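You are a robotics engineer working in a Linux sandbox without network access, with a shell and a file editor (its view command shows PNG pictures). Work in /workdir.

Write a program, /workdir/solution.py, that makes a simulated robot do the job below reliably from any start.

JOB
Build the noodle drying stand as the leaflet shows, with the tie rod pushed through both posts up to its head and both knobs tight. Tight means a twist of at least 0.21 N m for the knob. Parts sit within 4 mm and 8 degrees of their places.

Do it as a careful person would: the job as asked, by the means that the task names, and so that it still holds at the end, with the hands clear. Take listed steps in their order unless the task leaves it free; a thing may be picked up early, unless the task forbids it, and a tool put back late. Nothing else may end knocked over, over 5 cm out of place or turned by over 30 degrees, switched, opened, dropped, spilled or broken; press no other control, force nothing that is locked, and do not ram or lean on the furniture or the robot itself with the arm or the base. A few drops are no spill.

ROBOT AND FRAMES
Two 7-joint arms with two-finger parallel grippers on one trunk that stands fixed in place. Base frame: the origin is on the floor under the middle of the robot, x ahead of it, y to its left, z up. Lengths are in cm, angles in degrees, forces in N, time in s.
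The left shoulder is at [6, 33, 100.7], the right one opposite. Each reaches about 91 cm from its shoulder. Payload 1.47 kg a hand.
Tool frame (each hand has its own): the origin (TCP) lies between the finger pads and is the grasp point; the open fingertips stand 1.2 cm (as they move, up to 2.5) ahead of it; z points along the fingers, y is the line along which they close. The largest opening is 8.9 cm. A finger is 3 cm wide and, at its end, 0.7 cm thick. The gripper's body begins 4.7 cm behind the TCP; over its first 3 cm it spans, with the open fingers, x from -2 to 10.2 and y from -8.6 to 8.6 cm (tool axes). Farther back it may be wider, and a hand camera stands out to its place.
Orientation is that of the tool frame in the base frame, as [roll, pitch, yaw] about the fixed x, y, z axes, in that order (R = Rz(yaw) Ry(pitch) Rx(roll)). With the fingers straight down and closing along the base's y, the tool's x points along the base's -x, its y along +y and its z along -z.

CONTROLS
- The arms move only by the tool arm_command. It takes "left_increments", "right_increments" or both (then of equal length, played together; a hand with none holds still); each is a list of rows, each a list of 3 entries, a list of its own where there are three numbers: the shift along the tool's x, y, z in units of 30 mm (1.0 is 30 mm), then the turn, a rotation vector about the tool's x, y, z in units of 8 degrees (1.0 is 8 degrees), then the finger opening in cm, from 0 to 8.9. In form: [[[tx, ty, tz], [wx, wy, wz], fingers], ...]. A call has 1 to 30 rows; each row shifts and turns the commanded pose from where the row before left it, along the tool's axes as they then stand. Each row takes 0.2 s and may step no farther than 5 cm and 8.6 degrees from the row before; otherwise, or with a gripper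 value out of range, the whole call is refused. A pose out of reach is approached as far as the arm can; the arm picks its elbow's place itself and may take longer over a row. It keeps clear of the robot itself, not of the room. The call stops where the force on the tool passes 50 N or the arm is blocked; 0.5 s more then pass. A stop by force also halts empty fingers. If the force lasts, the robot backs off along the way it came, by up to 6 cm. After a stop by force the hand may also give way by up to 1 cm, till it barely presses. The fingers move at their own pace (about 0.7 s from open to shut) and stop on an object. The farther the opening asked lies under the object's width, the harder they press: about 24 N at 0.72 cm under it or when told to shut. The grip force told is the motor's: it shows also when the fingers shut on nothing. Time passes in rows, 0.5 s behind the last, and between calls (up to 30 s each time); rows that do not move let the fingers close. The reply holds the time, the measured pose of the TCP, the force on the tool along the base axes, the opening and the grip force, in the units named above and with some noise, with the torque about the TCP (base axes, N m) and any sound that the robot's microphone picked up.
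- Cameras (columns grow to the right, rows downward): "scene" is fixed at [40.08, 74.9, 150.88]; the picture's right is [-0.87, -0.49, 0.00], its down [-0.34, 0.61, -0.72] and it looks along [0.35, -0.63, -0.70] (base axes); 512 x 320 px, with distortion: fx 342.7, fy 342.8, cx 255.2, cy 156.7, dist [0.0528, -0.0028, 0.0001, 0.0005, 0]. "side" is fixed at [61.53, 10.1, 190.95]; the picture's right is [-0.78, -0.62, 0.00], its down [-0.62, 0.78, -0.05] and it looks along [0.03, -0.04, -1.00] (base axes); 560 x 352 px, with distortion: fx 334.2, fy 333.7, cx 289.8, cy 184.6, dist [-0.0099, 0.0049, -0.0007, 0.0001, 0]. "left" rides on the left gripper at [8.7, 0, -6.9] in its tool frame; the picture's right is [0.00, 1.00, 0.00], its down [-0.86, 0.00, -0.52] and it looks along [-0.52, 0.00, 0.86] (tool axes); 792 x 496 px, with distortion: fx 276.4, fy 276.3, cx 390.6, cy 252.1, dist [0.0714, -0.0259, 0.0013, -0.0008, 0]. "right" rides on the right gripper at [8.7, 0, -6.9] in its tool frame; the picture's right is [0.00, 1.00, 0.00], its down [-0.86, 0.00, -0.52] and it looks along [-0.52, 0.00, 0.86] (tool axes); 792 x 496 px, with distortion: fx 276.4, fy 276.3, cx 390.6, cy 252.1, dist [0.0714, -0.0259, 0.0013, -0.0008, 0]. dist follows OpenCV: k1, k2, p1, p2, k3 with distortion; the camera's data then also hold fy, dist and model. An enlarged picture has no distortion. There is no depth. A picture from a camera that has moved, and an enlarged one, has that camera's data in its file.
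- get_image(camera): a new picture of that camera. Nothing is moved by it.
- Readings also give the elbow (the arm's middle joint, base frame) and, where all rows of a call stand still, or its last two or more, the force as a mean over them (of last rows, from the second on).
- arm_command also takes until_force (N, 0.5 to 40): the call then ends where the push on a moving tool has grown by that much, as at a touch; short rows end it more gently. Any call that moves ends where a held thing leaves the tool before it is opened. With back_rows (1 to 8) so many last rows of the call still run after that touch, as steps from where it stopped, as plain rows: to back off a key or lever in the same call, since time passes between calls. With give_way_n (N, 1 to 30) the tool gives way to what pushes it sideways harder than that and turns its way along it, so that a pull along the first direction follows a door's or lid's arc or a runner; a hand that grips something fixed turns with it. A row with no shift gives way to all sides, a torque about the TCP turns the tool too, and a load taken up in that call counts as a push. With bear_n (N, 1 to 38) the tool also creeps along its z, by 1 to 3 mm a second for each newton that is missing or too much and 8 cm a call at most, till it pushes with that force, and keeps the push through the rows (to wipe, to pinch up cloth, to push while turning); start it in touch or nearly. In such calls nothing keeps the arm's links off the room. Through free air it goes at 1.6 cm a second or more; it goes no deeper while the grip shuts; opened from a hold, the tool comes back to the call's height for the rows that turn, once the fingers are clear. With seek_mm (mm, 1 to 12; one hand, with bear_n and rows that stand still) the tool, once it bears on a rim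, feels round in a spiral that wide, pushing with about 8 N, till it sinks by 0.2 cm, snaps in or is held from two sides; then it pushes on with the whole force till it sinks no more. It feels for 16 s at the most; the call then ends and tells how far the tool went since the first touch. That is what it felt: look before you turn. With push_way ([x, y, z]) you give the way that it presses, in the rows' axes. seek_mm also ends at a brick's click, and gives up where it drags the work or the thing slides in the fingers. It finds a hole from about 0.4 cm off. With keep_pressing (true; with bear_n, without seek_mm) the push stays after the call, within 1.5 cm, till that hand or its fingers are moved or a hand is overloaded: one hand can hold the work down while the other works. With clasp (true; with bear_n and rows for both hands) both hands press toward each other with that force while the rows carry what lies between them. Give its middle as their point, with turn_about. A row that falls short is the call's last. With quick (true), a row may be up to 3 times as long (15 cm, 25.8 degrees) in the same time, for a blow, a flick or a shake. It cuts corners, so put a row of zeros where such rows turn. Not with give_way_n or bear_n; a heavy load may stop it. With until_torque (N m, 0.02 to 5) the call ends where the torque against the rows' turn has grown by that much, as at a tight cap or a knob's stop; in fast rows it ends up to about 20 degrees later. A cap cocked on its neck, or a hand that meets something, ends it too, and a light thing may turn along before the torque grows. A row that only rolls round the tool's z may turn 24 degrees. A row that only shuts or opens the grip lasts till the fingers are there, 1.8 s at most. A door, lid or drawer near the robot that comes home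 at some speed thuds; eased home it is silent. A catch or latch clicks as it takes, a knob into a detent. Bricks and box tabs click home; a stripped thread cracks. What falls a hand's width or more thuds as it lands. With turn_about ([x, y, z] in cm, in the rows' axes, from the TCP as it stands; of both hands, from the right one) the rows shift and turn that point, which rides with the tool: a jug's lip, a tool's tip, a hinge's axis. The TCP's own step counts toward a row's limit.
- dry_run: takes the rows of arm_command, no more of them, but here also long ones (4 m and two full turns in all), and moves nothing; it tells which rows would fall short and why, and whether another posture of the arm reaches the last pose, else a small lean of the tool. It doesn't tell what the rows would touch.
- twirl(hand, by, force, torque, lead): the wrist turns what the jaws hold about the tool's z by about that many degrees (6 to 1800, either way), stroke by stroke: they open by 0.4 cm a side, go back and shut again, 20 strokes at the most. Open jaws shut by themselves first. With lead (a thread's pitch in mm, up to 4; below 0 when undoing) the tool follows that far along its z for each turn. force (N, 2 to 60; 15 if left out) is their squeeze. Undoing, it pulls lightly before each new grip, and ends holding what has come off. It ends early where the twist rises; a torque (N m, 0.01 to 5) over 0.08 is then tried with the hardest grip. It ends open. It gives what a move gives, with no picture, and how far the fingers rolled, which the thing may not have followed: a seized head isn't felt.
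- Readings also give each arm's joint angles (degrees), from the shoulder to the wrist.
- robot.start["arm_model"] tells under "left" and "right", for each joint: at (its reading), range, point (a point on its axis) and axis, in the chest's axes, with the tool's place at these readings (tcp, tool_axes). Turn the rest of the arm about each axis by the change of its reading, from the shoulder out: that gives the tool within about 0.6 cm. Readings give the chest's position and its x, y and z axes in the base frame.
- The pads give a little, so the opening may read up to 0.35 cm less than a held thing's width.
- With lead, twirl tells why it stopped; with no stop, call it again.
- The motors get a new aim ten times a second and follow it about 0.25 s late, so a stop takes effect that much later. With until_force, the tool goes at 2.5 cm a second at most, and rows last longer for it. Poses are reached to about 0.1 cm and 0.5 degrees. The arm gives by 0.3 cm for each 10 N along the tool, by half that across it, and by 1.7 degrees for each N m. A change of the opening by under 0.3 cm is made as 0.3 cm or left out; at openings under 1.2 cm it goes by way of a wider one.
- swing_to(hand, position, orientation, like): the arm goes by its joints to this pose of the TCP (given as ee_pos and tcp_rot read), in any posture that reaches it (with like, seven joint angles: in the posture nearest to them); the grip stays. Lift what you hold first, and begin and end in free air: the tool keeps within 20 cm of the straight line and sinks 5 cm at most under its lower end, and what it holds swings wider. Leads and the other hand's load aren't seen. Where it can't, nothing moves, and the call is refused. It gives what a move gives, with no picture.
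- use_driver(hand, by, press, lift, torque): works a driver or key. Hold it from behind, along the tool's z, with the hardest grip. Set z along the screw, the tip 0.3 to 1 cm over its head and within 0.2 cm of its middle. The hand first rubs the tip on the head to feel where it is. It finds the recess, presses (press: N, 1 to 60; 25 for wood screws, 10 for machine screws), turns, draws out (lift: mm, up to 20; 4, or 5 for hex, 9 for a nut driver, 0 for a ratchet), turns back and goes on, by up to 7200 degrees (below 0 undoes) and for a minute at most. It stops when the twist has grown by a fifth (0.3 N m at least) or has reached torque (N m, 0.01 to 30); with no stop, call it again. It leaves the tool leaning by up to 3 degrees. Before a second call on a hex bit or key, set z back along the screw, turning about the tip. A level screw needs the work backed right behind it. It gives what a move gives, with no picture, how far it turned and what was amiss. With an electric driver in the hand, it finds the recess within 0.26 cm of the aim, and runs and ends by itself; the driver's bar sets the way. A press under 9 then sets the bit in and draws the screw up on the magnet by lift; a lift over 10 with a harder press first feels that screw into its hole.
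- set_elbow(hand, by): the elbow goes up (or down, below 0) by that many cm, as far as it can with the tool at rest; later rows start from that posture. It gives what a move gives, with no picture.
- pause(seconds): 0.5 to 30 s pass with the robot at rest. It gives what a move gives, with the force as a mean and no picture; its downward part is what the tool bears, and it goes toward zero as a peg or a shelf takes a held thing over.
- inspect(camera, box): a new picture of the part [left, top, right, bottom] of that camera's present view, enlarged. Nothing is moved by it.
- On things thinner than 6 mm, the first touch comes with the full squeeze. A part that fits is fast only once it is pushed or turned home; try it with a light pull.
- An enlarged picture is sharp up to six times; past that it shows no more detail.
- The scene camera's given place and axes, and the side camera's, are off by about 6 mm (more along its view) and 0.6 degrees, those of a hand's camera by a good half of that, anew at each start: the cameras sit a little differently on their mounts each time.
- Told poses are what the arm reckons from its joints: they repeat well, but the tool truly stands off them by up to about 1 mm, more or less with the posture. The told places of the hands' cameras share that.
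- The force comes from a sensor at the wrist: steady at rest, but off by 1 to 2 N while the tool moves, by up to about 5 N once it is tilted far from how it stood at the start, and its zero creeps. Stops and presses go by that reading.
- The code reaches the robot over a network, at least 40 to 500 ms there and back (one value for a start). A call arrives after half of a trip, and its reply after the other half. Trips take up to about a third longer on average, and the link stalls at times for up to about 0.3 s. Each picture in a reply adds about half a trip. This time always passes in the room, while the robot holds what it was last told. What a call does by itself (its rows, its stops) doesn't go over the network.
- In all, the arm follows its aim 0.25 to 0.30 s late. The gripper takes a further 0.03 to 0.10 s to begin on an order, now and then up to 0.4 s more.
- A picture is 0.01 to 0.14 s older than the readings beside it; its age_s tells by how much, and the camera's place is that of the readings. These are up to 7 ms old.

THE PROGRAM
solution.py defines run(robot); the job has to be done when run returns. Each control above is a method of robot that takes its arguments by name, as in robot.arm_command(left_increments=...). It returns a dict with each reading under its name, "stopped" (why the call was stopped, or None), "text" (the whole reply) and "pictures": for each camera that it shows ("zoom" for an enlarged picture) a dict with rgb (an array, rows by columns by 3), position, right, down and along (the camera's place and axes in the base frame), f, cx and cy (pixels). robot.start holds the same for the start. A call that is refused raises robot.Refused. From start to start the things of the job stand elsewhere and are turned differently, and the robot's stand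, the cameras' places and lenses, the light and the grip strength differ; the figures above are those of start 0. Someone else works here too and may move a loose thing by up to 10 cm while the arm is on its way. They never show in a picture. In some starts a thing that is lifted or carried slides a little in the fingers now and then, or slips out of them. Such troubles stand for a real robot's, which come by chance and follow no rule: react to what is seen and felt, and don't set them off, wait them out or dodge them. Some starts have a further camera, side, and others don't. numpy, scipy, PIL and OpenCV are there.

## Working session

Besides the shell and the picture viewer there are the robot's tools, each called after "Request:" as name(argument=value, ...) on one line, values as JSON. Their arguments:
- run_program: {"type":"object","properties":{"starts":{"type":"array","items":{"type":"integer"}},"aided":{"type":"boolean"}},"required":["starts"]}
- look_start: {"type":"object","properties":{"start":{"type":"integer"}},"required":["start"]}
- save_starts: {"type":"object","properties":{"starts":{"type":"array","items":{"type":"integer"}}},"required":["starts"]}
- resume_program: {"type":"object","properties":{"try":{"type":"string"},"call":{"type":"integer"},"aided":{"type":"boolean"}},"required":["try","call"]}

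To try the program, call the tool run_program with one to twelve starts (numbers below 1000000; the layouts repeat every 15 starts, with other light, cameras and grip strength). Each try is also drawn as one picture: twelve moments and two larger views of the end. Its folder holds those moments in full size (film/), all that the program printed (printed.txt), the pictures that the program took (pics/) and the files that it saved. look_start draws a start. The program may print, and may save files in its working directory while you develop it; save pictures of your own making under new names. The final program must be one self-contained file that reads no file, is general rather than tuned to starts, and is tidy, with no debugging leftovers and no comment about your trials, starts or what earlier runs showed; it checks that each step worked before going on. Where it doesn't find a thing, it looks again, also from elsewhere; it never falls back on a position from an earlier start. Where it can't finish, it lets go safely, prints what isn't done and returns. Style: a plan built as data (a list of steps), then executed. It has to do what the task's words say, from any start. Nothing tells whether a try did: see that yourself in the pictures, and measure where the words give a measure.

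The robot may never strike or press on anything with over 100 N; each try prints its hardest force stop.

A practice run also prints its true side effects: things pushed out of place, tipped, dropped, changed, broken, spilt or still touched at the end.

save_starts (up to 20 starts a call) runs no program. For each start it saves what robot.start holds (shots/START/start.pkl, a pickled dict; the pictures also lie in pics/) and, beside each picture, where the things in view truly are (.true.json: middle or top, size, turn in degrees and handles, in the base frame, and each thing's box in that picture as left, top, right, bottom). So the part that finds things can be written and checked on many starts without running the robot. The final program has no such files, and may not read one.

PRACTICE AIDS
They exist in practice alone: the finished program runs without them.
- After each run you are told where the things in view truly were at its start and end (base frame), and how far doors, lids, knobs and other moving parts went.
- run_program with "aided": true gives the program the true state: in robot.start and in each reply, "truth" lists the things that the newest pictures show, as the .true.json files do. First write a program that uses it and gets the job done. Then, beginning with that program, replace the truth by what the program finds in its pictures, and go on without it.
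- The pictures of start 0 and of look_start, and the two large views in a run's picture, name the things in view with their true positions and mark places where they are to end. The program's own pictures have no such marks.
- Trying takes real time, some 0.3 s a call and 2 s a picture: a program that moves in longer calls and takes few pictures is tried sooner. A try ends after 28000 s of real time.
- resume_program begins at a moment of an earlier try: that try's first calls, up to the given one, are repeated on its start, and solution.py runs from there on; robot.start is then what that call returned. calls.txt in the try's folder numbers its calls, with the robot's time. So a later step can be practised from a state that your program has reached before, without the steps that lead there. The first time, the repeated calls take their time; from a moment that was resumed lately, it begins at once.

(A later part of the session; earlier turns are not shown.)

```bash
cd /workdir && cat src/65_knobs.py src/35_search.py; cat dbuild.sh build.sh; ls dev runs | head -120
```

```text
# ---------------------------------------------------------------- the knobs

STROKE, PITCH, THREAD_LONG, KNOB_OPENING, TIGHT = 110, 0.1, 0.6, 4.1, 0.21


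def knob_grasp(T, yaw, lean=20):
    """The tool's pose round a knob at T. It leans, since upright it would be out of the arm's reach."""
    corner = T[:3, 3] - np.interp(lean, [20, 35, 50, 60], [1.4, 0.5, 0, 0.25]) * rot(Z, yaw) @ X
    return pinch(corner, yaw, lean, 2 * KNOB_RADIUS, T[2, 3] + 0.4)


def stroke_yaw(job, end):
    """The tool's yaw at the beginning of a stroke."""
    return heading(job.on_board(0, end * SOCKET_Y, 0)[:3, 3] - job.hand_at(end).arm.shoulder) + STROKE / 2


def arc(T, axis, degrees, step=8.0):
    """Poses from T on round the vertical line through the point axis."""
    return [about(axis, rot(Z, turn)) @ T for turn in np.linspace(0, degrees, int(abs(degrees) / step) + 2)[1:]]


def watch_knob(job, end):
    hand, top = job.hand_at(end), job.built["bar", end].T @ pose(BAR_HIGH * Z)
    busy = [hand.T, *arc(hand.T, top[:3, 3], -STROKE / 2, 30),
            *arc(knob_grasp(top, stroke_yaw(job, end)), top[:3, 3], -STROKE, 30)]
    job.watch(job.other(hand), top[:3, 3], -end * 120, 20, busy, 28)


def knob_height(job, end, views):
    """Measures how far the knob stands over its bar."""
    knob, top = job.built["knob", end], job.built["bar", end].T @ pose(BAR_HIGH * Z)
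    knob.T = shifted(top, 0.3 * Z)
    job.measure(knob, views, lambda T: doubt([0.06, 0.06, 0.4], 0.1), [pose(rise * Z) for rise in (-0.3, 0.3, 1.0)])
    note("knob on bar", untwist(inv(top) @ knob.T))
    return (knob.T - top)[2, 3]


def grip_knob(hand):
    hand.grip(0)
    if abs(hand.gap - 2 * KNOB_RADIUS) > 0.4:
        raise Trouble("the fingers did not close on the knob")


def draw_upright(job, end, turn=0.0):
    """The hand that grips a knob draws its post upright and turns it by that angle."""
    hand, knob = job.hand_at(end), job.built["knob", end]
    lean = (job.on_board(0, end * SOCKET_Y, 0) - knob.T)[:3, 3] * [1, 1, 0]
    knob.T = shifted(knob.T, lean)
    hand.go(about(knob.T[:3, 3], rot(Z, turn)) @ shifted(hand.command, lean), step=0.3, turn=1, within=0.12)


def stroke(job, end, turn=STROKE, **options):
    """The fingers shut on the knob, turn it clockwise, open and come back; tells whether it resisted."""
    hand, knob = job.hand_at(end), job.built["knob", end]
    start, axis, lowest = hand.command, knob.T[:3, 3], apply(job.built["bar", end].T, BAR_HIGH * Z)[2]
    grip_knob(hand)
    stopped = hand.play(hand.rows(arc(start, axis, -turn), 1, 8.5), until_torque=0.2, **options)
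    knob.T = pose([axis[0], axis[1], max(axis[2] - PITCH * turn / 360, lowest)])
    hand.opening = KNOB_OPENING
    back = arc(hand.command, axis, apart(start, hand.command))[:-1] + [knob_grasp(knob.T, stroke_yaw(job, end))]
    if hand.play(hand.still() + hand.rows(back, 1, 8.5)):
        raise Trouble("the open fingers met something beside the knob")
    return bool(stopped)


def wring(job, end):
    """Turns the knob on in small steps, until it is well tight; returns the greatest twist that it bore."""
    hand, twists = job.hand_at(end), []
    idle = hand.torque[2]
    grip_knob(hand)
    for goal in arc(hand.command, job.built["knob", end].T[:3, 3], -60, 2.5):
        hand.go(goal, turn=1.3)
        twists.append(hand.torque[2])
        if twists[-1] - idle > 1.7 * TIGHT:
            break
    hand.grip(KNOB_OPENING)
    note("twists", np.array(twists) - idle, hand.torque[2] - idle)
    return max(twists) - max(idle, hand.torque[2])


def start_knob(job, end):
    """A knob is set on the post's stud and given its first turn under a light press."""
    hand, bar = job.hand_at(end), job.built["bar", end]

    def grasps(knob):
        """The plainest first; those from the underside only serve to turn a knob over."""
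        ways = sorted(itertools.product((20, 35, 50, 60), range(-180, 180, 20)), key=lambda w: w[0] + abs(w[1]) / 2)
        ahead = knob.T[:3, 3] - hand.arm.shoulder if abs(knob.T[2, 2]) > 0.7 else -Z
        return [(T @ knob_grasp(np.eye(4), heading(ahead @ T[:3, :3]) - end * turn, lean), 2 * KNOB_RADIUS)
                for T in KINDS["knob"].twins(knob.T)[:2] for lean, turn in ways]

    seats = [pose([0, end * SOCKET_Y, SHOULDER_Z + BAR_HIGH - SOCKET_DEPTH]) @ turn for turn in turns(Z, 5)]
    transfer = job.plan("knob", [hand], end, grasps, seats, lambda hand: facing(stroke_yaw(job, end), 20), 0.55)
    knob = transfer.part
    job.pick(transfer)

    def above(height):
        return pose(apply(bar.T, (BAR_HIGH + THREAD_LONG + height) * Z), (job.board.T @ transfer.seat)[:3, :3])

    job.move(hand, above(3.5) @ inv(knob.T))
    watch_knob(job, end)
    job.look(hand, [end])
    job.lower(hand, above, 1.6, 3, [end])
    knob.key = "knob", end
    job.unload(hand)
    for turn in (STROKE / 2, STROKE, STROKE):
        stroke(job, end, turn, bear_n=3, push_way=(-hand.T[2, :3]).tolist())
    hand.go(shifted(hand.T, 3.5 * Z), step=2)


def tighten_knob(job, end):
    """With its post drawn upright, the knob is run down in quick strokes and tightened in a slow one."""
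    hand, knob = job.hand_at(end), job.built["knob", end]
    hand.opening = KNOB_OPENING
    job.travel(hand, shifted(knob_grasp(knob.T, stroke_yaw(job, end)), 3.5 * Z))
    watch_knob(job, end)
    knob_height(job, end, job.look(hand, [end]))
    hand.go(knob_grasp(knob.T, stroke_yaw(job, end)), step=1)
    grip_knob(hand)
    draw_upright(job, end)
    if not any(stroke(job, end) for _ in range(24)):
        raise Trouble("the knob turns without getting tight")
    if wring(job, end) < 1.2 * TIGHT:
        raise Trouble("the knob cannot be made tight")
    hand.go(shifted(hand.T, 3.5 * Z), step=2)
    if knob_height(job, end, job.look(hand, [end])) > 0.25:
        raise Trouble("the knob is stuck above its bar")
    job.withdraw()


def bar_error(job, end):
    return untwist(inv(job.on_board(0, end * SOCKET_Y, 0)) @ job.built["bar", end].T)


def true_up(job):
    """The tie rod's friction can hold the posts leaning; both hands set them upright and the bars square."""
    def grasp(end):
        return knob_grasp(job.built["knob", end].T, stroke_yaw(job, end) - STROKE / 2)

    for end in ENDS:
        job.hand_at(end).opening = KNOB_OPENING
        job.travel(job.hand_at(end), shifted(grasp(end), 3.5 * Z))
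    for tolerance in (0.1, 0.15, 0.2, 0.3):
        job.look(job.left, ENDS)
        errors = [bar_error(job, end) for end in ENDS]
        if all(np.hypot(*error[:2]) < tolerance and abs(error[5]) < 10 * tolerance for error in errors):
            return job.withdraw()
        for end in ENDS:
            job.hand_at(end).go(grasp(end), step=1)
            grip_knob(job.hand_at(end))
        for end, error in zip(ENDS, errors):
            draw_upright(job, end, np.clip(-error[5], -3, 3))
        for hand in job.rig.hands:
            hand.grip(KNOB_OPENING)
        for hand in job.rig.hands:
            hand.go(shifted(hand.T, 3.5 * Z), step=2)
    raise Trouble("the posts do not stay upright")


# ---------------------------------------------------------------- the drying rods

def lay_rod(job, notch):
    """A drying rod is taken at its middle and laid into the notches that far ahead of the posts."""
    height = SHOULDER_Z - SOCKET_DEPTH + NOTCH_FLOOR + ROD_RADIUS
    seats = [pose([notch, 0, height], rot(X, way)) @ turn for way in (90, -90) for turn in turns(Z, 5)]
    transfer = job.plan("rod", job.rig.hands, -1,
                        lambda rod: astride(rod, (0, -2, 2), (50, 45, 35, 20), (0, 20, -20)), seats,
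                        lambda hand: rot(Y, -np.clip(8 + 2.5 * notch, 0, 30)) @ facing(-90 * hand.sign, 50), 0.35)
    hand, rod = transfer.hand, transfer.part
    job.post_watcher(transfer, [0, -hand.sign * 9, height], 180, 52, 28)
    job.pick(transfer)

    def above(lift):
        """The rod's pose over the notches as they truly stand, in the middle of the board."""
        seat, bars = job.board.T @ transfer.seat, [job.built["bar", end].T for end in ENDS]
        a, b = (apply(T, [notch * np.sign(T[0, 0]), 0, NOTCH_FLOOR + ROD_RADIUS + lift]) for T in bars)
        way = unit(b - a) * np.sign((b - a) @ seat[:3, 2])
        return pose(a + way * (way @ (seat[:3, 3] - a)), turn_onto(seat[:3, 2], way) @ seat[:3, :3])

    job.look(job.other(hand), ENDS)
    job.move(hand, above(4) @ inv(rod.T))
    job.lower(hand, above, 1.8, 2, [-hand.sign])
    job.let_go(transfer, ("rod", notch), -5 * unit(hand.T[:3, 2] * [1, 0, 1]))
    job.confirm(rod, job.look(hand))


def inspect_stand(job):
    """A last look from above: every rod has to lie in its notches, and both posts have to stand upright."""
    steps, views = set(job.done), job.take_another_look()
    for end in ENDS:
        job.measure_upright(end, views)
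        if np.hypot(*bar_error(job, end)[:2]) > 0.35:
            job.done.discard("upright")
    if steps - job.done:
        raise Trouble("something has moved since it was placed")

# ---------------------------------------------------------------- finding parts

AREA, CELL = np.array([[53.0, -66.0], [96.0, 66.0]]), 0.25


class Kind:
    """A kind of part: its colour, and the box (length, width, height) that it about fills.

    spine is that box's pose in the part's frame. lies are the rolls about the box's length, each with a turn on
    the table, after which the part looks different. lift is how high it lies over the table, in its holder.
    """

    def __init__(self, name, shape, colour, size, spine, lies=((0, 0),), lift=0.0):
        self.name, self.shape, self.colour, self.spine = name, shape, colour, spine
        self.length, self.width, self.height = size
        self.lies, self.lift = list(lies), lift

    def breadth(self, roll):
        return self.height if roll % 180 == 90 else self.width

    def rests(self, lift):
        """The poses in which the part can lie along x, that high over the origin; the plain one first."""
        return [pose((lift + self.breadth(roll + 90) / 2) * Z, rot(Z, turn) @ rot(X, roll)) @ inv(self.spine)
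                for roll, turn in self.lies]

    def twins(self, T):
        """The poses in which the part fills about the same box as at T."""
        return [T @ self.spine @ pose(R=rot(Z, turn) @ rot(X, roll)) @ inv(self.spine) for roll, turn in self.lies]


ALONG_Y, ALONG_Z = rot(Z, -90), rot(Y, -90)
KINDS = {kind.name: kind for kind in (
    Kind("board", BOARD, "wood", (32, 15, BOARD_THICK), pose(-BOARD_THICK / 2 * Z, ALONG_Y)),
    Kind("pan", PAN, "metal", (2 * PAN_Y, 2 * PAN_X, PAN_HIGH), pose(PAN_HIGH / 2 * Z, ALONG_Y)),
    Kind("post", POST, "wood", (19.6, 2 * POST_HALF, 2 * POST_HALF), pose(9.8 * Z, ALONG_Z),
         itertools.product((0, 90), (0, 180))),
    Kind("tie rod", TIE, "metal", (TIE_LONG, 2 * TIE_RADIUS, 2 * TIE_RADIUS), pose(TIE_LONG / 2 * Z, ALONG_Z),
         [(0, 0), (0, 180)], lift=1.2),
    Kind("bar", BAR, "dark", (BAR_LONG, 2 * BAR_HALF, BAR_HIGH), pose(BAR_HIGH / 2 * Z),
         [(roll, 0) for roll in range(0, 360, 90)]),
    Kind("knob", KNOB, "red", (2 * KNOB_RADIUS, 2 * KNOB_RADIUS, KNOB_HIGH), pose(KNOB_HIGH / 2 * Z),
         [(0, 0), (180, 0)] + [(90, turn) for turn in range(0, 360, 45)]),
    Kind("rod", ROD, "wood", (ROD_LONG, 2 * ROD_RADIUS, 2 * ROD_RADIUS), pose(R=ALONG_Z), lift=1.2))}


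def resting_doubt(part):
    """The doubt about a loose part's pose. In a holder its height and slope are a little open; askew, wide open."""
    lift, tilt = (0.8, 4) if part.askew else (0.15, 0.5) if KINDS[part.name].lift else (0.05, 0)
    return lambda T: doubt([1, 1, lift], [tilt, tilt, 3], pose(KINDS[part.name].spine[:3, 3], T[:3, :3].T))


def colour_map(views, colour, table, height, known):
    """How far each cell, that high over the table, has the colour; and which are seen apart from the known parts."""
    cells = np.stack(np.meshgrid(*(np.arange(a, b, CELL) for a, b in AREA.T), [table + height], indexing="ij"), -1)
    cells = cells[:, :, 0]
    total, weight = np.zeros(cells.shape[:2]), np.zeros(cells.shape[:2])
    for view in views:
        sight = view.camera[:3, 3] - cells
        behind = (cells - sight * height / sight[..., 2:])[::2, ::2] + [CELL / 2, CELL / 2, 0]
        seen = view.shows(behind.reshape(-1, 3), known, 0.2).reshape(behind.shape[:2])
        seen = np.kron(seen, np.ones((2, 2), bool))
        if seen.sum() < 100:
            continue
        c = np.log(view.sample(view.rgb, view.project(cells)).clip(0) + 4)
        c = np.stack([c[..., 0] - c[..., 2], c[..., 0] - c[..., 1], c.mean(2)], -1)
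        bluest = c[seen][c[seen][:, 0] < np.percentile(c[seen][:, 0], 40)]
        warm, red, bright = np.moveaxis(c - np.median(bluest, axis=0), -1, 0)
        margins = {"wood": (warm - 0.6, bright + 0.2, 0.72 - red), "dark": (warm - 0.45, -0.05 - bright, 0.85 - red),
                   "red": (red - 0.72,), "metal": (warm - 0.2, 0.65 - warm, bright + 0.2), "bare": (0.25 - warm,)}
        steep = seen * (sight[..., 2] / np.linalg.norm(sight, axis=2)) ** 12
        total += steep * (0.5 + 5 * np.min(margins[colour], axis=0)).clip(0, 1)
        weight += steep
    return (total / np.maximum(weight, 1e-12)).astype(np.float32), weight > 0


def patches(kind, views, table, known, most):
    """The best patches that have the kind's colour and outline: how well they do, and their poses on the table."""
    shade, seen = colour_map(views, kind.colour, table, kind.lift + 0.8 * kind.height, known)
    n = int((np.hypot(kind.length, kind.width) / 2 + 2) / CELL)
    u, v = np.mgrid[-n:n + 1, -n:n + 1] * CELL
    yaws, scores = np.arange(-90, 90, 2 if kind.length > 5 else 90), []
    for c, s in zip(np.cos(np.radians(yaws)), np.sin(np.radians(yaws))):
        end, side = np.abs(u * c + v * s) - kind.length / 2, np.abs(v * c - u * s) - kind.width / 2
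        inside, flanks, ends = (end < 0) & (side < 0), (end < 0) & (side > 0.3) & (side < 1.3), \
            (side < 0) & (end > 0.3) & (end < 1.8)
        kernel = inside / inside.sum() - 0.8 * flanks / flanks.sum() - 0.2 * ends / ends.sum()
        scores.append(cv2.filter2D(np.where(seen, shade, 0.25).astype(np.float32), -1, kernel.astype(np.float32),
                                   borderType=cv2.BORDER_CONSTANT))
    best, yaw = np.max(scores, axis=0), yaws[np.argmax(scores, axis=0)]
    x, y = np.indices(best.shape) * CELL + AREA[0][:, None, None]
    found = []
    while len(found) < most and best.max() > 0.4:
        at = np.unravel_index(best.argmax(), best.shape)
        T = pose([x[at], y[at], table], rot(Z, yaw[at]))
        found.append((best[at], T))
        u, v = ((x - x[at]) * T[0, k] + (y - y[at]) * T[1, k] for k in (0, 1))
        best[(np.abs(u) < kind.length * 0.8) & (np.abs(v) < kind.width / 2 + 1)] = 0
    return found


def best_fit(part, guesses, doubt_at, views, scene):
    """Fits the part from each guessed pose and keeps the best, or the first of equals.
    Returns the share and number of matches."""
    results = []
    for guess in guesses:
        part.T = guess
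        share, count = fit([(view, part) for view in views], {part: doubt_at(guess)}, scene)
        if part.shape.rod:
            reach = min(6 * np.sqrt(inv(doubt_at(guess))[2, 2]), 3)
            part.T = part.T @ pose(end_shift(part, views, scene, reach) * Z)
        merit = share * count / (count + 20) + 0.2 * spots_seen(part, views, scene) + 0.02 * (not results)
        results.append((merit, share, count, part.T))
    _, share, count, part.T = max(results, key=lambda result: result[0])
    return share, count


def slides(part, reach):
    """Small motions of a loose part; up to that far along its length, which its long edges do not show."""
    spine = part.T @ KINDS[part.name].spine
    return nudges(pose(spine[:3, 3], rot(Z, heading(spine[:3, 0]))), (0 if part.shape.rod else reach, 0.8, 0), 3 * Z)


def identify(kind, patch, views, scene):
    """The part that best explains a patch, and the share of its edges that match. It may lie askew on other things."""
    flat, askew = (Part(kind.name, kind.shape, patch @ kind.rests(1.2)[0]) for _ in range(2))
    flat.askew = False
    share, count = best_fit(flat, [patch @ rest for rest in kind.rests(kind.lift)], resting_doubt(flat), views, scene)
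    results = [(share * (count > 40), flat)]
    if results[0][0] < 0.8:
        guesses = likeliest(askew, nudges(askew.T @ kind.spine, (0, 1.2, 2), (0, 9, 3)), views, scene, 3)
        twins = [twin for guess in guesses for twin in kind.twins(guess)]
        share, count = best_fit(askew, twins, resting_doubt(askew), views, scene)
        if apply(askew.T, kind.shape.points)[:, 2].min() > patch[2, 3] - 0.5:
            results.append((share * (count > 40) - 0.08, askew))
    return max(results, key=lambda result: result[0])


def find(kind, views, table, scene, most):
    """Up to that many parts of the kind that are not in the scene yet, the surest first."""
    candidates, found = [], []
    for likeness, patch in patches(kind, views, table, scene, most + 2):
        share, part = identify(kind, patch, views, scene)
        note("found", part, likeness, share, part.askew, untwist(part.T @ kind.spine))
        if share > 0.5 and share + likeness > 1.2:
            candidates.append((share + likeness, part))
    for _, part in sorted(candidates, key=lambda candidate: -candidate[0]):
        if not any(touch(part.shape, part.T, other.shape, other.T, -0.35) for other in scene + found):
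            found.append(part)
    return found[:most]

#!/bin/bash
# usage: dbuild.sh [state file to resume or -] [stop step] [snaps 0/1] [extra file]
cd /workdir; R=None; [ -n "$1" ] && [ "$1" != "-" ] && R="'/workdir/$1'"
echo "RESUME=$R; STOP=${2:-99}; SNAPS=${3:-1}" > /tmp/cfg.py
./build.sh /tmp/cfg.py dev/hooks.py dev/devrun.py $4
#!/bin/bash
# usage: build.sh [extra dev files]  -> solution.py
cd /workdir; cat src/*.py "$@" > solution.py; python3 -m py_compile solution.py
dev:
b_board.py
b_end.py
b_held.py
b_len.py
b_post.py
b_spot.py
b_survey.py
devrun.py
dims.py
e1.py
e10.py
e11.py
e2.py
e3.py
e4.py
e5.py
e6.py
e7.py
e8.py
e9.py
ed.py
hooks.py
kin.py
lg.sh
lib0.py
off.py
replay.py
sec.sh
show.py
showb.py
t_col.py
t_find.py
t_grip.py
t_pan.py
t_stray.py
twin.py
vis0.py

runs:
002_start0
003_start0
004_start0
005_start0
006_start0
007_start0
007_start21
008_start0
009_start0
010_start0
011_start0
011_start3
012_start0
012_start3
013_start3
014_start3
015_start3
016_start3
017_start3
018_start3
019_start3
020_start3
021_start3
022_start3
023_start3
024_start3
025_start3
026_start3
027_start3
028_start3
029_start3
030_start1
030_start2
031_start1
031_start2
032_start1
032_start2
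032_start4
032_start5
033_start0
033_start10
033_start11
033_start12
033_start13
033_start14
033_start4
033_start5
033_start6
033_start7
033_start8
033_start9
034_start101
034_start102
034_start103
034_start104
034_start105
034_start106
035_start107
035_start108
035_start109
035_start110
035_start111
035_start112
035_start113
035_start114
```

```bash
cd /workdir && cp -r src bak/src_ctx9 && cat dev/sec.sh dev/hooks.py dev/devrun.py; dev/sec.sh 035_start111 100 230 200
```

```text
#!/bin/bash
# sec.sh RUN fromcall tocall [width]: log between two calls, without the stock lines
sed -e 's/ q \[[^]]*\]//' -e "s/'push_way[^]]*\]//" -e 's/  */ /g' /workdir/runs/$1/log.txt | awk -v a=$2 -v b=$3 '/^ #/{n=substr($1,2)+0} n>=a && n<=b' | grep -v '^\* stock\|^\* loose\| swing ' | sed -e 's/arm_c //' -e 's/the force on the tool changed by as much.*/F/' -e 's/measure //' -e 's/\[ /[/g' -e 's/ \]/]/g' | cut -c1-${4:-190}

# ================================================================ development hooks
import pickle, os, time, traceback
from PIL import Image
np.set_printoptions(precision=2, suppress=True, linewidth=200)
NCALL=[0]; NOW=[0]; TRUTH=[None]; VERBOSE=[1]
LOG=open('log.txt','w',buffering=1)
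def log(*a): print(*a,file=LOG)
_call=Rig.call
def _c(self,name,**a):
    r=_call(self,name,**a); NCALL[0]+=1
    if 't' in r: NOW[0]=r['t']
    if r.get('truth'): TRUTH[0]=r['truth']
    if name not in ('get_image','inspect','dry_run'):
        side=a.get('hand') or ('left' if 'left_increments' in a else 'right' if 'right_increments' in a else None)
        extra=[l for l in r['text'].split('\n') if not l.startswith(('t:','left_','right_','chest')) and 'joints allow' not in l]
        for h in self.hands:
            if side in (None,h.side) and (VERBOSE[0] or extra):
                log(f'  #{NCALL[0]} {NOW[0]:.0f}s {name[:5]} {h.side[0]}',h.T[:3,3],'f',h.force,'tq',h.torque,'gap',h.gap,'q',h.joints.round().astype(int),len(a.get(h.side+'_increments',[])) or '',{k:v for k,v in a.items() if 'incre' not in k and k not in('hand','position','orientation','like')} or '',[e[:400] for e in extra] or '')
    return r
Rig.call=_c
_vi=View.__init__
def _v(self,picture,mount,tools,gaps):
    _vi(self,picture,mount,tools,gaps); self.pic=dict(picture); self.gaps=gaps
    self.side=min(tools,key=lambda s:np.linalg.norm(apply(tools[s],EYE)-self.told[:3,3])) if tools else None
View.__init__=_v
def draw(view,parts,scene,scale=2,reach=2):
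    im=cv2.resize(view.rgb.astype(np.uint8),None,fx=scale,fy=scale,interpolation=cv2.INTER_CUBIC)
    for p in parts:
        e=Edges(view,p,scene,reach)
        if not len(e.P): continue
        uv=view.project(apply(p.pose_in(view),e.P)); h=e.hits()
        for (u,v),ok in zip(uv,h):
            cv2.circle(im,(int(((u+.5)*scale-.5)*16),int(((v+.5)*scale-.5)*16)),14,(0,255,0) if ok else (255,0,255),-1,cv2.LINE_AA,4)
    return im
def snap(name,view,parts,scene):
    Image.fromarray(draw(view,parts,scene)).save(f'dbg_{NCALL[0]:03d}_{name}.jpg',quality=88)

class Stop(Exception): pass
STEPS=[0]
def note(*things):
    if things and isinstance(things[0],str) and things[0]=='step':
        job,name=things[1:]
        save_state(job)
        log('=====',name,'from call',NCALL[0],'t %.0f'%NOW[0]); 
        STEPS[0]+=1
        if STEPS[0]>STOP: raise Stop()
        return
    if things and isinstance(things[0],str) and things[0]=='trouble':
        tb=traceback.extract_tb(things[1].__traceback__)
        log('!!!!! trouble at call',NCALL[0],things[1],'|',' < '.join(f'{f.name}:{f.lineno}' for f in tb[::-1][:6])); print('   at call',NCALL[0]); return
    txt=[]; part=views=scene=None
    for t in things:
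        if isinstance(t,Part): part=t; txt.append(t.name)
        elif isinstance(t,list) and t and isinstance(t[0],View): views=t
        elif isinstance(t,list) and t and isinstance(t[0],Part): scene=t
        elif isinstance(t,float): txt.append('%.2f'%t)
        else: txt.append(str(t))
    if part is not None and TRUTH[0] and views:
        T=part.pose_in(views[-1]); mid={'post':[0,0,11.2],'tie rod':[0,0,13.6],"tie rod's head":[0,0,13.6],'bar':[0,0,1],'knob':[0,0,1.1],'pan':[0,0,1.1],'board':[0,0,-1.1]}.get(part.name,[0,0,0])
        c=apply(T,mid); tt=min(TRUTH[0],key=lambda t:np.linalg.norm(np.array(t['centre'])-c))
        txt.append(f"| est-true {c-tt['centre']} {tt['name']} yaw {tt['yaw']} tilt {tt['tilt']}")
    log('*',*txt)
    if views and part is not None:
        fn=f'dbg_{NCALL[0]:03d}_'+part.name.replace(" ","").replace("'","")
        if SNAPS>=0: pickle.dump(dict(views=[dict(pic=v.pic,side=v.side,mount=vars(v.mount),tools=v.tools,gaps=v.gaps,T=v.T) for v in views],scene=[(p.name,p.T,p.hand.side if p.hand else None) for p in scene+([] if part in scene else [part])],part=scene.index(part) if part in scene else len(scene),truth=TRUTH[0]),open(fn+'.pkl','wb'))
        if SNAPS>0: Image.fromarray(np.vstack([draw(v,[part]+scene[:1],scene) for v in views[-2:]])).save(fn+'.jpg',quality=85)
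def save_state(job):
    if job.board is None: return
    parts=job.scene; idx={id(p):k for k,p in enumerate(parts)}
    st=dict(table=job.table,parts=[(p.name,p.T,p.hand.side if p.hand else None,p.key,p.seat) for p in parts],built={k:idx[id(p)] for k,p in job.built.items()},loose=[idx[id(p)] for p in job.loose],done=set(job.done),
            hands={h.side:(h.mount.T,h.mount.margin,h.opening,h.mount.cast) for h in job.rig.hands},ncall=NCALL[0],arm_model=job.rig.robot.start['arm_model'],chest=job.rig.robot.start['chest position'])
    pickle.dump(st,open(f'state_{NCALL[0]:03d}.pkl','wb'))
def load_state(robot,path):
    st=pickle.load(open(path,'rb')); robot.start.setdefault('arm_model',st['arm_model']); robot.start.setdefault('chest position',st['chest'])
    job=Job(robot); H={h.side:h for h in job.rig.hands}; parts=[]
    for n,T,h,key,seat in st['parts']:
        p=Part(n,KINDS[n].shape,T); parts.append(p); p.key=key; p.seat=seat; p.askew=False
        if h: p.hand=H[h]; H[h].load=p; p.gap=H[h].gap
    job.table=st['table']; job.board=parts[0]; job.built={k:parts[i] for k,i in st['built'].items()}; job.loose=[parts[i] for i in st['loose']]; job.done=set(st['done'])
    for s,(T,m,o,c) in st['hands'].items(): H[s].mount.cast=c; H[s].mount.T=T; H[s].mount.margin=m; H[s].opening=o
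    NCALL[0]=st['ncall']
    return job
def run(robot):
    job=Job(robot) if not RESUME else load_state(robot,RESUME)
    try: carry_out(job)
    except Stop: pass
    except Exception:
        print(traceback.format_exc()[-900:]); log(traceback.format_exc())
    print('end at call',NCALL[0],'t %.0f'%NOW[0],'cpu %.0f'%time.process_time())
 #100 206s r [62.01 -10.56 107.98] f [-0.5 2.2 -2.1] tq [-0.04 -0.34 -0.41] gap 3.31 15 
 #102 213s l [57.38 3.77 107.96] f [-0.7 -1.6 2.3] tq [0.34 0.18 0.21] gap 8.87 6 
===== tie rod through the right post from call 103 t 216
 #105 221s l [55.31 -11.61 85.21] f [-1.4 -0.3 1.1] tq [0.07 0.1 0.05] gap 8.87 6 
 #107 226s r [70.72 -51.9 85.36] f [0.2 1.1 -1.] tq [-0.12 -0.11 -0.18] gap 2.41 6 
* tie rod 0.82 136 [0.01 -0.25 -0.04 -0.36 0.01 -0.] | est-true [0.08 0.01 0.03] tie rod yaw -83.0 tilt 90
 #109 229s r [69.66 -44.15 81.43] f [0.5 0.8 -1.2] tq [-0.08 -0.1 -0.14] gap 2.41 3 
* tie rod 0.71 254 [0.5 0.21 0.13 0.36 -0.76 0.] | est-true [0.19 0.15 -0.29] tie rod yaw -83.0 tilt 90
 #111 230s r [69.76 -44.06 79.66] f [0. 0.6 -1.6] tq [-0.07 -0.21 -0.14] gap 2.41 1 
 #112 233s r [69.81 -43.98 77.05] f [0.3 0.8 -0.9] tq [-0.09 -0.09 -0.15] gap 2.41 6 {'until_force': 5} 
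 #113 234s r [69.8 -43.97 77.04] f [0. 0.9 -1.] tq [-0.08 -0.17 -0.15] gap 1.19 1 
 #114 235s r [69.75 -43.97 81.1] f [0.3 0.7 -2.5] tq [-0.06 -0.1 -0.12] gap 1.19 2 
 #115 238s r [67.52 -34.72 85.76] f [-0.2 -0.7 -1.7] tq [0.05 -0.01 -0.05] gap 1.19 11 
 #116 239s r [67.67 -32.47 85.84] f [0.1 -0.7 -1.5] tq [0.04 0.01 -0.02] gap 1.19 1 
* board 0.87 378 [-0.07 0.08 -0.01 0. -0. -0.06]
* post 0.93 204 [0.02 -0.04 -0.03 0.08 0.29 -0.08] | est-true [-0.01 0.16 -0.07] post yaw -94.0 tilt 0
* post on board [0.02 -13.02 -1.95 0.08 0.29 -0.08]
* tie rod 0.98 260 [-0.29 -0.11 -0.01 -0.33 0.47 -0.03] | est-true [0.04 0.18 -0.07] tie rod yaw -4.0 tilt 89
* aim error [-0.31 -0.15 -0.08 -0.33 0.51 -0.15]
 #119 241s r [67.63 -32.43 85.59] f [-0.2 -0.9 -1.1] tq [0.01 0.01 -0.05] gap 1.19 1 
 #120 243s l [55.28 -11.59 85.23] f [-1.2 -0.1 1.3] tq [0.06 0.13 0.02] gap 0.0 1 
 #121 245s l [55.32 -11.64 108.] f [-1.4 -0.1 1.3] tq [0.07 0.12 0.04] gap 0.0 6 
 #123 252s l [76.22 15.97 81.59] f [0.1 -1.4 2.5] tq [0.41 0.06 0.05] gap 0.0 15 
 #124 255s l [76.11 15.91 79.55] f [-0.3 -1.4 3.] tq [0.41 0.07 0.06] gap 0.0 11 {'until_force': 3} ["stopped in row 11 (left hand): F
 #125 256s l [76.19 15.91 79.51] f [-7.2 0.2 18.2] tq [0.29 0.22 0.] gap 0.0 3 {'bear_n': 20, 'keep_pressing': True, } 
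 #126 258s r [67.77 -30.42 85.68] f [0.2 -4. -1.5] tq [0.02 0.01 -0.09] gap 1.19 8 {'until_force': 9} 
 #127 261s r [68.01 -27.77 86.02] f [0.2 -5.6 -1.5] tq [-0.05 0.04 -0.07] gap 1.19 10 {'until_force': 9} 
 #128 263s r [68.13 -26.64 86.] f [-0.3 -3.2 -1.5] tq [-0.03 -0.01 -0.1] gap 1.19 28 {'until_force': 9} ["stopped in row 9 (right hand): F
* bound at 4.94 0
 #129 264s r [67.96 -27.32 85.98] f [0.3 -0.3 -1.9] tq [0.01 0.03 -0.01] gap 1.19 3 
 #130 266s r [68.06 -26.69 86.] f [0. -2.5 -1.6] tq [-0.03 -0.01 -0.12] gap 1.19 29 {'until_force': 9} ["stopped in row 7 (right hand): F
* bound at 4.89 0
 #131 268s r [67.96 -27.44 85.9] f [0. -0.5 -1.9] tq [-0.04 0.02 -0.05] gap 1.19 3 
 #132 270s r [68.15 -26.62 85.95] f [-0.2 -3.3 -1.7] tq [-0.01 -0.03 -0.1] gap 1.19 29 {'until_force': 11} ["stopped in row 8 (right hand): F
* bound at 4.97 -0.30
 #133 271s r [67.95 -27.32 86.1] f [0.3 -0.3 -2.1] tq [0.03 0.04 0.02] gap 1.19 3 
 #134 274s r [68.09 -26.61 86.03] f [0.3 -2.8 -1.5] tq [0.05 0.05 0.04] gap 1.19 29 {'until_force': 11} ["stopped in row 8 (right hand): F
* bound at 4.97 0.30
 #135 275s r [68.02 -27.31 85.85] f [0.3 -0.3 -1.1] tq [0.05 0.04 -0.02] gap 1.19 3 
 #136 277s r [68.13 -26.56 85.82] f [-0.7 -3.4 -1.1] tq [-0.07 0.03 0.02] gap 1.19 29 {'until_force': 12} ["stopped in row 9 (right hand): F
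* bound at 5.02 -0.60
 #137 279s r [67.91 -27.29 86.08] f [0.3 -0.2 -2.1] tq [0.04 0.07 0.07] gap 1.19 3 
 #138 281s r [68.13 -26.52 86.11] f [0. -3. -1.7] tq [-0.03 0.02 -0.05] gap 1.19 29 {'until_force': 12} ["stopped in row 9 (right hand): F
* bound at 5.05 0.60
 #139 282s r [68. -27.24 85.77] f [-0.3 -0.6 -2.] tq [0.08 0.01 0.] gap 1.19 3 
 #140 285s r [68.16 -26.54 85.72] f [-0.4 -3.2 -1.5] tq [-0.04 -0.02 -0.11] gap 1.19 29 {'until_force': 12} ["stopped in row 9 (right hand): F
* bound at 5.06 -0.90
 #141 286s r [68. -27.2 86.23] f [-0.4 0.1 -1.9] tq [0.09 -0.02 -0.06] gap 1.19 4 
 #142 289s r [68.12 -26.4 86.2] f [0.3 -3.3 -1.5] tq [0. 0.01 -0.09] gap 1.19 29 {'until_force': 12} ["stopped in row 9 (right hand): F
* bound at 5.16 0.90
 #143 290s r [67.96 -27.15 86.01] f [0.3 -0.2 -1.9] tq [0.07 0.06 0.05] gap 1.19 3 
 #144 293s r [68.17 -26.39 86.01] f [-0.2 -3. -2.1] tq [-0.1 -0.01 -0.11] gap 1.19 29 {'until_force': 15} ["stopped in row 10 (right hand): F
* bound at 5.19 0
 #145 294s r [67.92 -27.07 85.95] f [0.1 0.4 -2.] tq [-0.02 0.03 -0.04] gap 1.19 3 
!!!!! trouble at call 145 the tie rod does not slide in | push_tie_rod:1573 < enter_tie_rod:1596 < carry_out:1927
 #146 301s r [68.04 -26.98 85.91] f [0.2 -0.4 -1.5] tq [0.08 0. -0.05] gap 1.19 30 
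 #147 308s r [67.89 -27.69 85.9] f [0.5 4.9 -3.2] tq [0.08 -0.05 -0.16] gap 1.19 30 
 #148 314s r [69.76 -43.97 81.17] f [-0.1 1. -3.] tq [-0.09 -0.19 -0.17] gap 1.19 29 
 #149 318s r [69.71 -44.01 77.14] f [0.8 0.7 -0.5] tq [-0.07 -0.17 -0.1] gap 1.19 17 {'until_force': 5} 
 #150 319s r [69.68 -44.03 77.04] f [0.6 1. -1.6] tq [-0.09 -0.15 -0.16] gap 2.0 1 
 #151 322s r [67.01 -44.34 82.35] f [0.3 1.1 -1.7] tq [-0.1 -0.18 -0.18] gap 2.0 13 {'until_force': 8} 
 #152 325s r [67.08 -44.34 107.87] f [0.1 0.6 -1.3] tq [-0.06 -0.16 -0.12] gap 2.0 7 
 #154 330s l [75.69 18.24 83.54] f [-0.1 -1.2 1.7] tq [0.32 0.05 0.05] gap 0.0 12 {'until_force': 8} 
 #155 333s l [75.7 18.3 107.94] f [-0.1 -1.2 2.1] tq [0.35 0.06 0.05] gap 0.0 7 
* board 0.98 552 [-0.01 -0.06 0.08 -0. 0. -0.01]
* views board | est-true [-0.05 0.1 0.06] base board yaw -94.0 tilt 0
===== tie rod through the right post from call 170 t 357
 #172 366s l [55.19 -11.59 85.31] f [-1.1 0.3 0.9] tq [0.04 0.1 -0.04] gap 0.0 6 
 #174 371s r [71.29 -51.65 85.61] f [0.1 0.5 -0.8] tq [-0.06 -0.13 -0.1] gap 2.41 6 
* tie rod 0.90 148 [-0.75 -0.5 0.85 -1.7 3.3 0.02] | est-true [0.85 0.1 -0.04] tie rod yaw -83.0 tilt 90
 #176 373s r [70.98 -44.14 81.43] f [0. -0.1 -1.6] tq [0. -0.19 -0.05] gap 2.41 3 
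* tie rod 0.76 279 [1.02 0.39 -0.91 1.55 -3.99 -0.07] | est-true [-0.1 -0.03 -0.05] tie rod yaw -83.0 tilt 90
 #178 375s r [70.11 -43.77 79.81] f [-0.2 1. -1.3] tq [-0.1 -0.19 -0.18] gap 2.41 1 
 #179 377s r [70.17 -43.87 77.32] f [0.1 0.8 -1.2] tq [-0.07 -0.15 -0.15] gap 2.41 5 {'until_force': 5} 
 #180 378s r [70.1 -43.76 77.33] f [-0.5 1.3 -1.3] tq [-0.1 -0.2 -0.21] gap 1.16 1 
 #181 379s r [70.09 -43.76 81.3] f [0.1 1.2 -2.8] tq [-0.1 -0.18 -0.19] gap 1.16 3 
 #182 382s r [67.27 -34.6 85.86] f [-0.1 -0.6 -1.3] tq [0.02 0. -0.04] gap 1.16 11 
 #183 384s r [67.49 -32.47 85.83] f [-0.5 -0.6 -0.9] tq [-0.02 -0.02 -0.09] gap 1.16 1 
* board 0.88 381 [0.01 0.07 -0.09 0. -0. -0.1]
* post 0.93 214 [-0.02 -0.02 -0.02 0.09 0.12 0.05] | est-true [0. 0.09 -0.07] post yaw -94.0 tilt 0
* post on board [-0.02 -13. -1.94 0.09 0.12 0.05]
* tie rod 0.72 215 [0.4 -0.25 0.18 -0.41 0.22 -0.09] | est-true [0.51 0.13 -0.39] tie rod yaw -4.0 tilt 90
* aim error [0.48 -0.48 0.07 -0.41 0.03 -0.03]
 #186 386s r [67. -32.46 86.13] f [0.3 -1. -1.6] tq [0.1 0.04 0.02] gap 1.16 1 
* board 0.89 393 [-0.02 -0.01 -0. 0. -0. 0.01]
* post 0.91 214 [-0.02 -0.02 -0.01 0.08 0.13 0.12] | est-true [-0.02 0.09 -0.06] post yaw -94.0 tilt 0
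* post on board [-0.02 -13. -1.93 0.08 0.13 0.12]
* tie rod 0.72 216 [0.04 -0.01 -0.04 -0.04 -0.04 0.] | est-true [0.53 0.1 -0.32] tie rod yaw -4.0 tilt 90
* aim error [0.08 -0.13 0.01 -0.43 -0.01 -0.02]
 #189 389s r [67. -32.46 86.13] f [0. -0.8 -1.2] tq [0.03 0.02 -0.03] gap 1.16 1 
 #190 390s l [55.18 -11.57 85.28] f [-1.4 0.2 1.2] tq [0.06 0.12 -0.01] gap 0.0 1 
 #191 392s l [55.16 -11.68 107.99] f [-1.4 0.2 1.3] tq [0.05 0.13 -0.01] gap 0.0 6 
 #193 400s l [76.08 15.98 81.5] f [-0.2 -1.3 1.8] tq [0.32 0.05 0.07] gap 0.0 15 
 #194 402s l [76.11 15.99 79.53] f [-0.4 -1.2 2.5] tq [0.34 0.06 0.07] gap 0.0 11 {'until_force': 3} ["stopped in row 11 (left hand): F
 #195 404s l [76.21 15.98 79.54] f [-8.3 1. 18.3] tq [0.29 0.21 0.02] gap 0.0 3 {'bear_n': 20, 'keep_pressing': True, } 
 #196 406s r [67.13 -30.95 86.24] f [-0.7 -8.6 -0.6] tq [-0.04 0.09 0.14] gap 1.16 8 {'until_force': 9} 
 #197 408s r [67.2 -31. 86.33] f [-0.4 -3.9 -0.8] tq [0. 0.01 -0.03] gap 1.16 12 {'until_force': 9} ["stopped in row 7 (right hand): F
* bound at 0.63 0
 #198 409s r [66.92 -31.52 86.63] f [0.1 -0.4 -1.6] tq [0.04 0.01 -0.04] gap 1.16 4 
 #199 411s r [67.08 -31.05 86.66] f [-0.5 -3.3 -1.5] tq [-0.08 0.01 -0.06] gap 1.16 14 {'until_force': 9} ["stopped in row 8 (right hand): F
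* bound at 0.55 0
 #200 413s r [66.99 -31.8 86.64] f [-0.2 -0.2 -1.2] tq [-0.02 0. -0.07] gap 1.16 3 
 #201 415s r [67.16 -31. 86.66] f [-0.3 -3.2 -1.8] tq [-0.12 0.01 -0.03] gap 1.16 15 {'until_force': 11} ["stopped in row 10 (right hand): F
* bound at 0.61 -0.30
 #202 416s r [66.94 -31.59 86.83] f [0. -0.2 -1.5] tq [0.01 0. -0.05] gap 1.16 3 
 #203 419s r [67.09 -30.89 86.72] f [-0.3 -3.9 -1.5] tq [-0.06 -0.01 -0.11] gap 1.16 14 {'until_force': 11} ["stopped in row 9 (right hand): F
* bound at 0.70 0.30
 #204 420s r [66.95 -31.56 86.53] f [0. -0.5 -1.] tq [-0.03 0.03 -0.04] gap 1.16 3 
 #205 423s r [67.07 -30.81 86.5] f [-0.9 -4. -2.2] tq [-0.12 -0.04 -0.14] gap 1.16 14 {'until_force': 12} ["stopped in row 10 (right hand): F
* bound at 0.80 -0.60
 #206 424s r [66.9 -31.37 86.97] f [-0.1 -0.8 -1.] tq [0.01 0.01 -0.04] gap 1.16 3 
 #207 427s r [67.11 -30.7 86.87] f [-0.1 -3.9 -1.3] tq [-0.08 0.06 0.03] gap 1.16 13 {'until_force': 12} ["stopped in row 10 (right hand): F
* bound at 0.89 0.60
 #208 428s r [66.97 -31.35 86.45] f [-0.3 -0.4 -1.3] tq [0. 0. -0.07] gap 1.16 4 
 #209 432s r [67.22 -27.55 86.43] f [-0.5 -0.3 -1.3] tq [0.03 0. 0.03] gap 1.16 13 {'until_force': 12} 
 #210 438s r [67.7 -18.62 86.26] f [-4. -1.8 -1.1] tq [0.05 0.03 0.2] gap 1.19 29 {'until_force': 9} 
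 #211 440s r [68.17 -16.06 86.19] f [-6.2 -2.4 -0.3] tq [0.05 0.08 0.21] gap 1.19 9 {'until_force': 9} 
 #212 441s r [68.13 -16.16 86.17] f [-4.7 0.4 -1.1] tq [-0.04 0.06 0.12] gap 1.19 1 
 #213 442s r [68.11 -16.36 86.14] f [-4.4 0.3 -1.1] tq [0.04 0.09 0.2] gap 1.19 1 
 #214 444s r [68.06 -16.39 86.16] f [0.2 -0.3 -0.1] tq [0.01 0.02 -0.03] gap 2.41 1 
 #215 445s r [68.16 -18.69 90.23] f [-0.2 -1. 0.2] tq [0.05 -0.01 -0.05] gap 2.41 3 
===== tie rod through the left post from call 215 t 445
 #216 447s r [68.12 -18.71 107.94] f [-0.1 -1. -0.1] tq [0.08 -0.01 -0.03] gap 2.81 5 
 #218 452s r [63.71 -3.49 88.29] f [0.1 1.2 -2.1] tq [-0.08 -0.27 -0.22] gap 2.81 5 
* board 0.85 238 [0.23 -0.15 0.01 0. -0. 0.53]
* tie rod 0.15 27 [-2.14 -1.28 0.21 -5. 8.17 -0.39] | est-true [0.04 -1.26 -1.55] post yaw -94.0 tilt 0
!!!!! trouble at call 220 the tie rod is not seen where it should be | measure:1124 < is_threaded:1604 < thread_tie_rod:1622 < carry_out:1927
 #221 455s r [63.66 -3.53 107.97] f [-0.4 0.8 -1.3] tq [-0.06 -0.2 -0.19] gap 2.81 5 
 #223 462s l [75.76 18.23 83.45] f [-0.2 -1.4 1.9] tq [0.35 0.05 0.06] gap 0.0 12 {'until_force': 8} 
 #224 464s l [75.61 18.15 108.04] f [-0.3 -1.2 2.1] tq [0.34 0.03 0.07] gap 0.0 7 
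```

```bash
cd /workdir && for r in runs/03[2-5]_*; do echo "$(basename $r): $(awk '/===== tie rod through the right/{p=1} /===== left bar/{p=0} p' $r/log.txt | grep -E '^\* bound at|^!!!!!|^=====' | sed -e 's/\* bound at /b/' -e 's/===== tie rod through the right.*/| R:/' -e 's/===== tie rod through the left.*/| L:/' -e 's/===== tie rod up.*/| H:/' -e 's/!!!!! trouble at call [0-9]* /!!/' -e 's/ | [a-z_]*:[0-9].*//' | tr '\n' ' ' | cut -c1-330)"; done; cat dev/show.py dev/showb.py dev/off.py
```

```text
032_start1: | R: | H: 
032_start2: | R: | H: 
032_start4: 
032_start5: | R: | H: 
033_start0: | R: | H: 
033_start10: | R: !!the tie rod is not seen where it should be | R: | H: b26.58 !!the tie rod is not in up to its head | H: !!the tie rod is not in up to its head | H: !!the tie rod is not in up to its head | H: !!the tie rod is not in up to its head | H: !!the tie rod is not in up to its head 
033_start11: | R: | H: !!the tie rod is not in up to its head | H: !!the tie rod is not in up to its head | H: !!the tie rod is not in up to its head | H: !!the tie rod is not in up to its head | H: !!the tie rod is not in up to its head 
033_start12: | R: | H: !!the tie rod is not seen where it should be | H: !!the tie rod is not seen where it should be | H: !!the tie rod is not seen where it should be | H: !!the tie rod is not seen where it should be | H: !!the tie rod is not seen where it should be 
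033_start13: 
033_start14: | R: !!the board is no longer where it was | R: !!the fingers did not close on the tie rod | R: !!the fingers did not close on the tie rod | R: !!the fingers did not close on the tie rod | R: !!the fingers did not close on the tie rod 
033_start4: | R: !!the tie rod is not seen where it should be | R: | H: !!the tie rod is not seen where it should be | H: b22.08 b22.09 b22.13 b22.13 b22.17 b22.27 !!the tie rod does not slide in | H: !!the tie rod is not seen where it should be | H: !!the tie rod is not seen where it should be | H: !!the tie rod is not seen where it should
033_start5: | R: | H: 
033_start6: | R: | H: !!the tie rod is not seen where it should be | H: b23.28 b23.30 b23.31 b23.30 !!the board is no longer where it was | H: b19.92 b19.87 b19.88 b19.88 b19.89 b19.97 !!the tie rod does not slide in | H: b19.70 b19.69 b19.69 b19.68 b19.94 b21.95 !!the tie rod does not slide in | H: b22.36 b22.46 b22.48 b22.49 b22.54 b22.70
033_start7: | R: | H: 
033_start8: | R: !!the board is no longer where it was | R: !!the fingers did not close on the tie rod | R: !!the tie rod is not seen where it should be | R: | H: !!the tie rod is not in up to its head | H: 
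033_start9: | R: !!the tie rod slipped out of the fingers | R: b0.60 b0.55 b0.61 b0.61 b0.72 !!the tie rod slipped out of the fingers !!the board is no longer where it was !!the board is no longer where it was !!the board is no longer where it was 
034_start101: | R: | L: b26.69 b27.66 | H: 
034_start102: | R: | L: | H: 
034_start103: | R: b15.00 | L: b26.60 b26.96 | H: 
034_start104: | R: | L: !!the tie rod is not seen where it should be | L: !!the tie rod is not seen where it should be | L: !!the tie rod is not seen where it should be | L: b26.70 b26.69 b26.69 b26.70 b26.71 | H: !!the right hand could not get to [ 68.9 -22.4  84.3] | H: !!the tie rod's head is not seen where it should be | H: 
034_start105: | R: | L: | H: 
034_start106: | R: | L: | H: 
035_start107: | R: | L: b26.66 0 | H: 
035_start108: | R: | L: b26.68 0 b27.12 0 | H: 
035_start109: | R: | L: | H: 
035_start110: | R: | L: !!the post is not seen where it should be | L: !!the post is not seen where it should be | L: !!the fingers did not close on the tie rod | L: !!the fingers did not close on the tie rod | L: !!the fingers did not close on the tie rod 
035_start111: | R: b4.94 0 b4.89 0 b4.97 -0.30 b4.97 0.30 b5.02 -0.60 b5.05 0.60 b5.06 -0.90 b5.16 0.90 b5.19 0 !!the tie rod does not slide in | R: b0.63 0 b0.55 0 b0.61 -0.30 b0.70 0.30 b0.80 -0.60 b0.89 0.60 | L: !!the tie rod is not seen where it should be | L: !!the tie rod is not seen where it should be | L: !!the tie rod is not seen wh
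035_start112: | R: | L: | H: 
035_start113: | R: | L: | H: 
035_start114: | R: | L: b26.76 0 | H: 
import sys; sys.path.insert(0,'/workdir/dev')
from off import *
# show.py out.png pkl... : every view of each pickle, with the part drawn
out=sys.argv[1]; rows=[]
for f in sys.argv[2:]:
    V,S,p,tr=loadd(f)
    ims=[draw(v,[p],S,scale=2) for v in V[-2:]]
    while len(ims)<2: ims.append(0*ims[0])
    rows.append(np.hstack(ims))
im=np.vstack(rows); s=min(1,2000/im.shape[1])
Image.fromarray(cv2.resize(im,None,fx=s,fy=s,interpolation=cv2.INTER_AREA)).save(out)
import sys; sys.path.insert(0,'/workdir/dev')
from off import *
out=sys.argv[1]; rows=[]
for f in sys.argv[2:]:
    V,S,p,tr=loadd(f)
    ims=[draw(v,[p,S[0]],S,scale=2) for v in V[-2:]]
    while len(ims)<2: ims.append(0*ims[0])
    rows.append(np.hstack(ims))
im=np.vstack(rows); s=min(1,2000/im.shape[1])
Image.fromarray(cv2.resize(im,None,fx=s,fy=s,interpolation=cv2.INTER_AREA)).save(out)
import sys, json, glob, os
from PIL import Image
for f in sorted(glob.glob('/workdir/src/[1-3]*.py')): exec(open(f).read())
np.set_printoptions(precision=3, suppress=True, linewidth=170)
TOLD={'left':pose([8.605,0.14,-6.883],np.c_[[0,1,0],[-0.856,0,-0.517],[-0.517,0,0.856]]),'right':pose([8.648,-0.052,-7.008],np.c_[[0,1,0],[-0.856,0,-0.517],[-0.517,0,0.856]])}
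def loadv(path,side,mount,gap=8.9):
    c=json.load(open(path[:-4]+'.json')); c['rgb']=np.array(Image.open(path).convert('RGB'))
    v=View(c,mount,{}, {side:gap}); v.tools={side:v.told@inv(TOLD[side])}; v.path=path
    return v
def draw(view,parts,scene,scale=2,reach=2,crop=None):
    im=cv2.resize(view.rgb.astype(np.uint8),None,fx=scale,fy=scale,interpolation=cv2.INTER_CUBIC)
    for p in parts:
        e=Edges(view,p,scene,reach)
        if not len(e.P): continue
        uv=view.project(apply(p.pose_in(view),e.P)); h=e.hits()
        for (u,v),ok in zip(uv,h):
            cv2.circle(im,(int(((u+.5)*scale-.5)*16),int(((v+.5)*scale-.5)*16)),16,(0,255,0) if ok else (255,0,255),-1,cv2.LINE_AA,4)
    if crop: im=im[crop[1]*scale:crop[3]*scale,crop[0]*scale:crop[2]*scale]
    return im
def lying(c,yaw,back):
    R=rot(Z,yaw)@rot(Y,90); return pose(np.array(c)-back*R[:,2],R)
def from_truth(t):
    c=np.array(t['centre'],float); n=t['name']; y=t['yaw']+90
    if n=='base board': return Part(n,BOARD,pose([c[0],c[1],76.84],rot(Z,y)))
    if n=='flour pan': return Part(n,PAN,pose([c[0],c[1],74],rot(Z,y)))
    if n=='post': return Part(n,POST,lying(c,y,11.2))
    if n=='notched bar': return Part(n,BAR,pose([c[0],c[1],74],rot(Z,y)))
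    if n=='tie rod': return Part(n,TIE,lying(c,y,13.6))
    if n=='drying rod': return Part(n,ROD,lying(c,y,0))
    if n=='knob': return Part(n,KNOB,pose([c[0],c[1],74]))
def truth_scene(s):
    th={}
    for f in glob.glob(f'/workdir/shots/{s%15}/pics/*.true.json'):
        for t in json.load(open(f))['things']: th[(t['name'],tuple(t['centre']))]=t
    return [p for p in (from_truth(t) for k,t in sorted(th.items())) if p]
def flat_spread(p,s=1,a=3):
    if p.shape in (POST,): return [0,s,s,a,0,0]
    if p.shape in (TIE,ROD): return [0.1,s,s,a,0.5,0]
    if p.shape is KNOB: return [s,s,0,0,0,0]
    return [s,s,0,0,0,a]
DOWN=np.diag([-1.,1,-1])
import pickle,time
class _H:
    def __init__(s,side): s.side=side
def note(*a): pass
def loadd(path):
    d=pickle.load(open(path,'rb')); V=[]
    for v in d['views']:
        m=Mount(); vars(m).update(v['mount']); w=View(v['pic'],m,v['tools'],v['gaps']); w.T=v['T']; w.pic=v['pic']; w.side=v['side']; V.append(w)
    S=[]
    for n,T,h in d['scene']:
        p=Part(n,KINDS[n].shape if n in KINDS else HEAD,T); p.hand=_H(h) if h else None; S.append(p)
    return V,S,(S[d['part']] if d['part'] is not None else None),d['truth']
```

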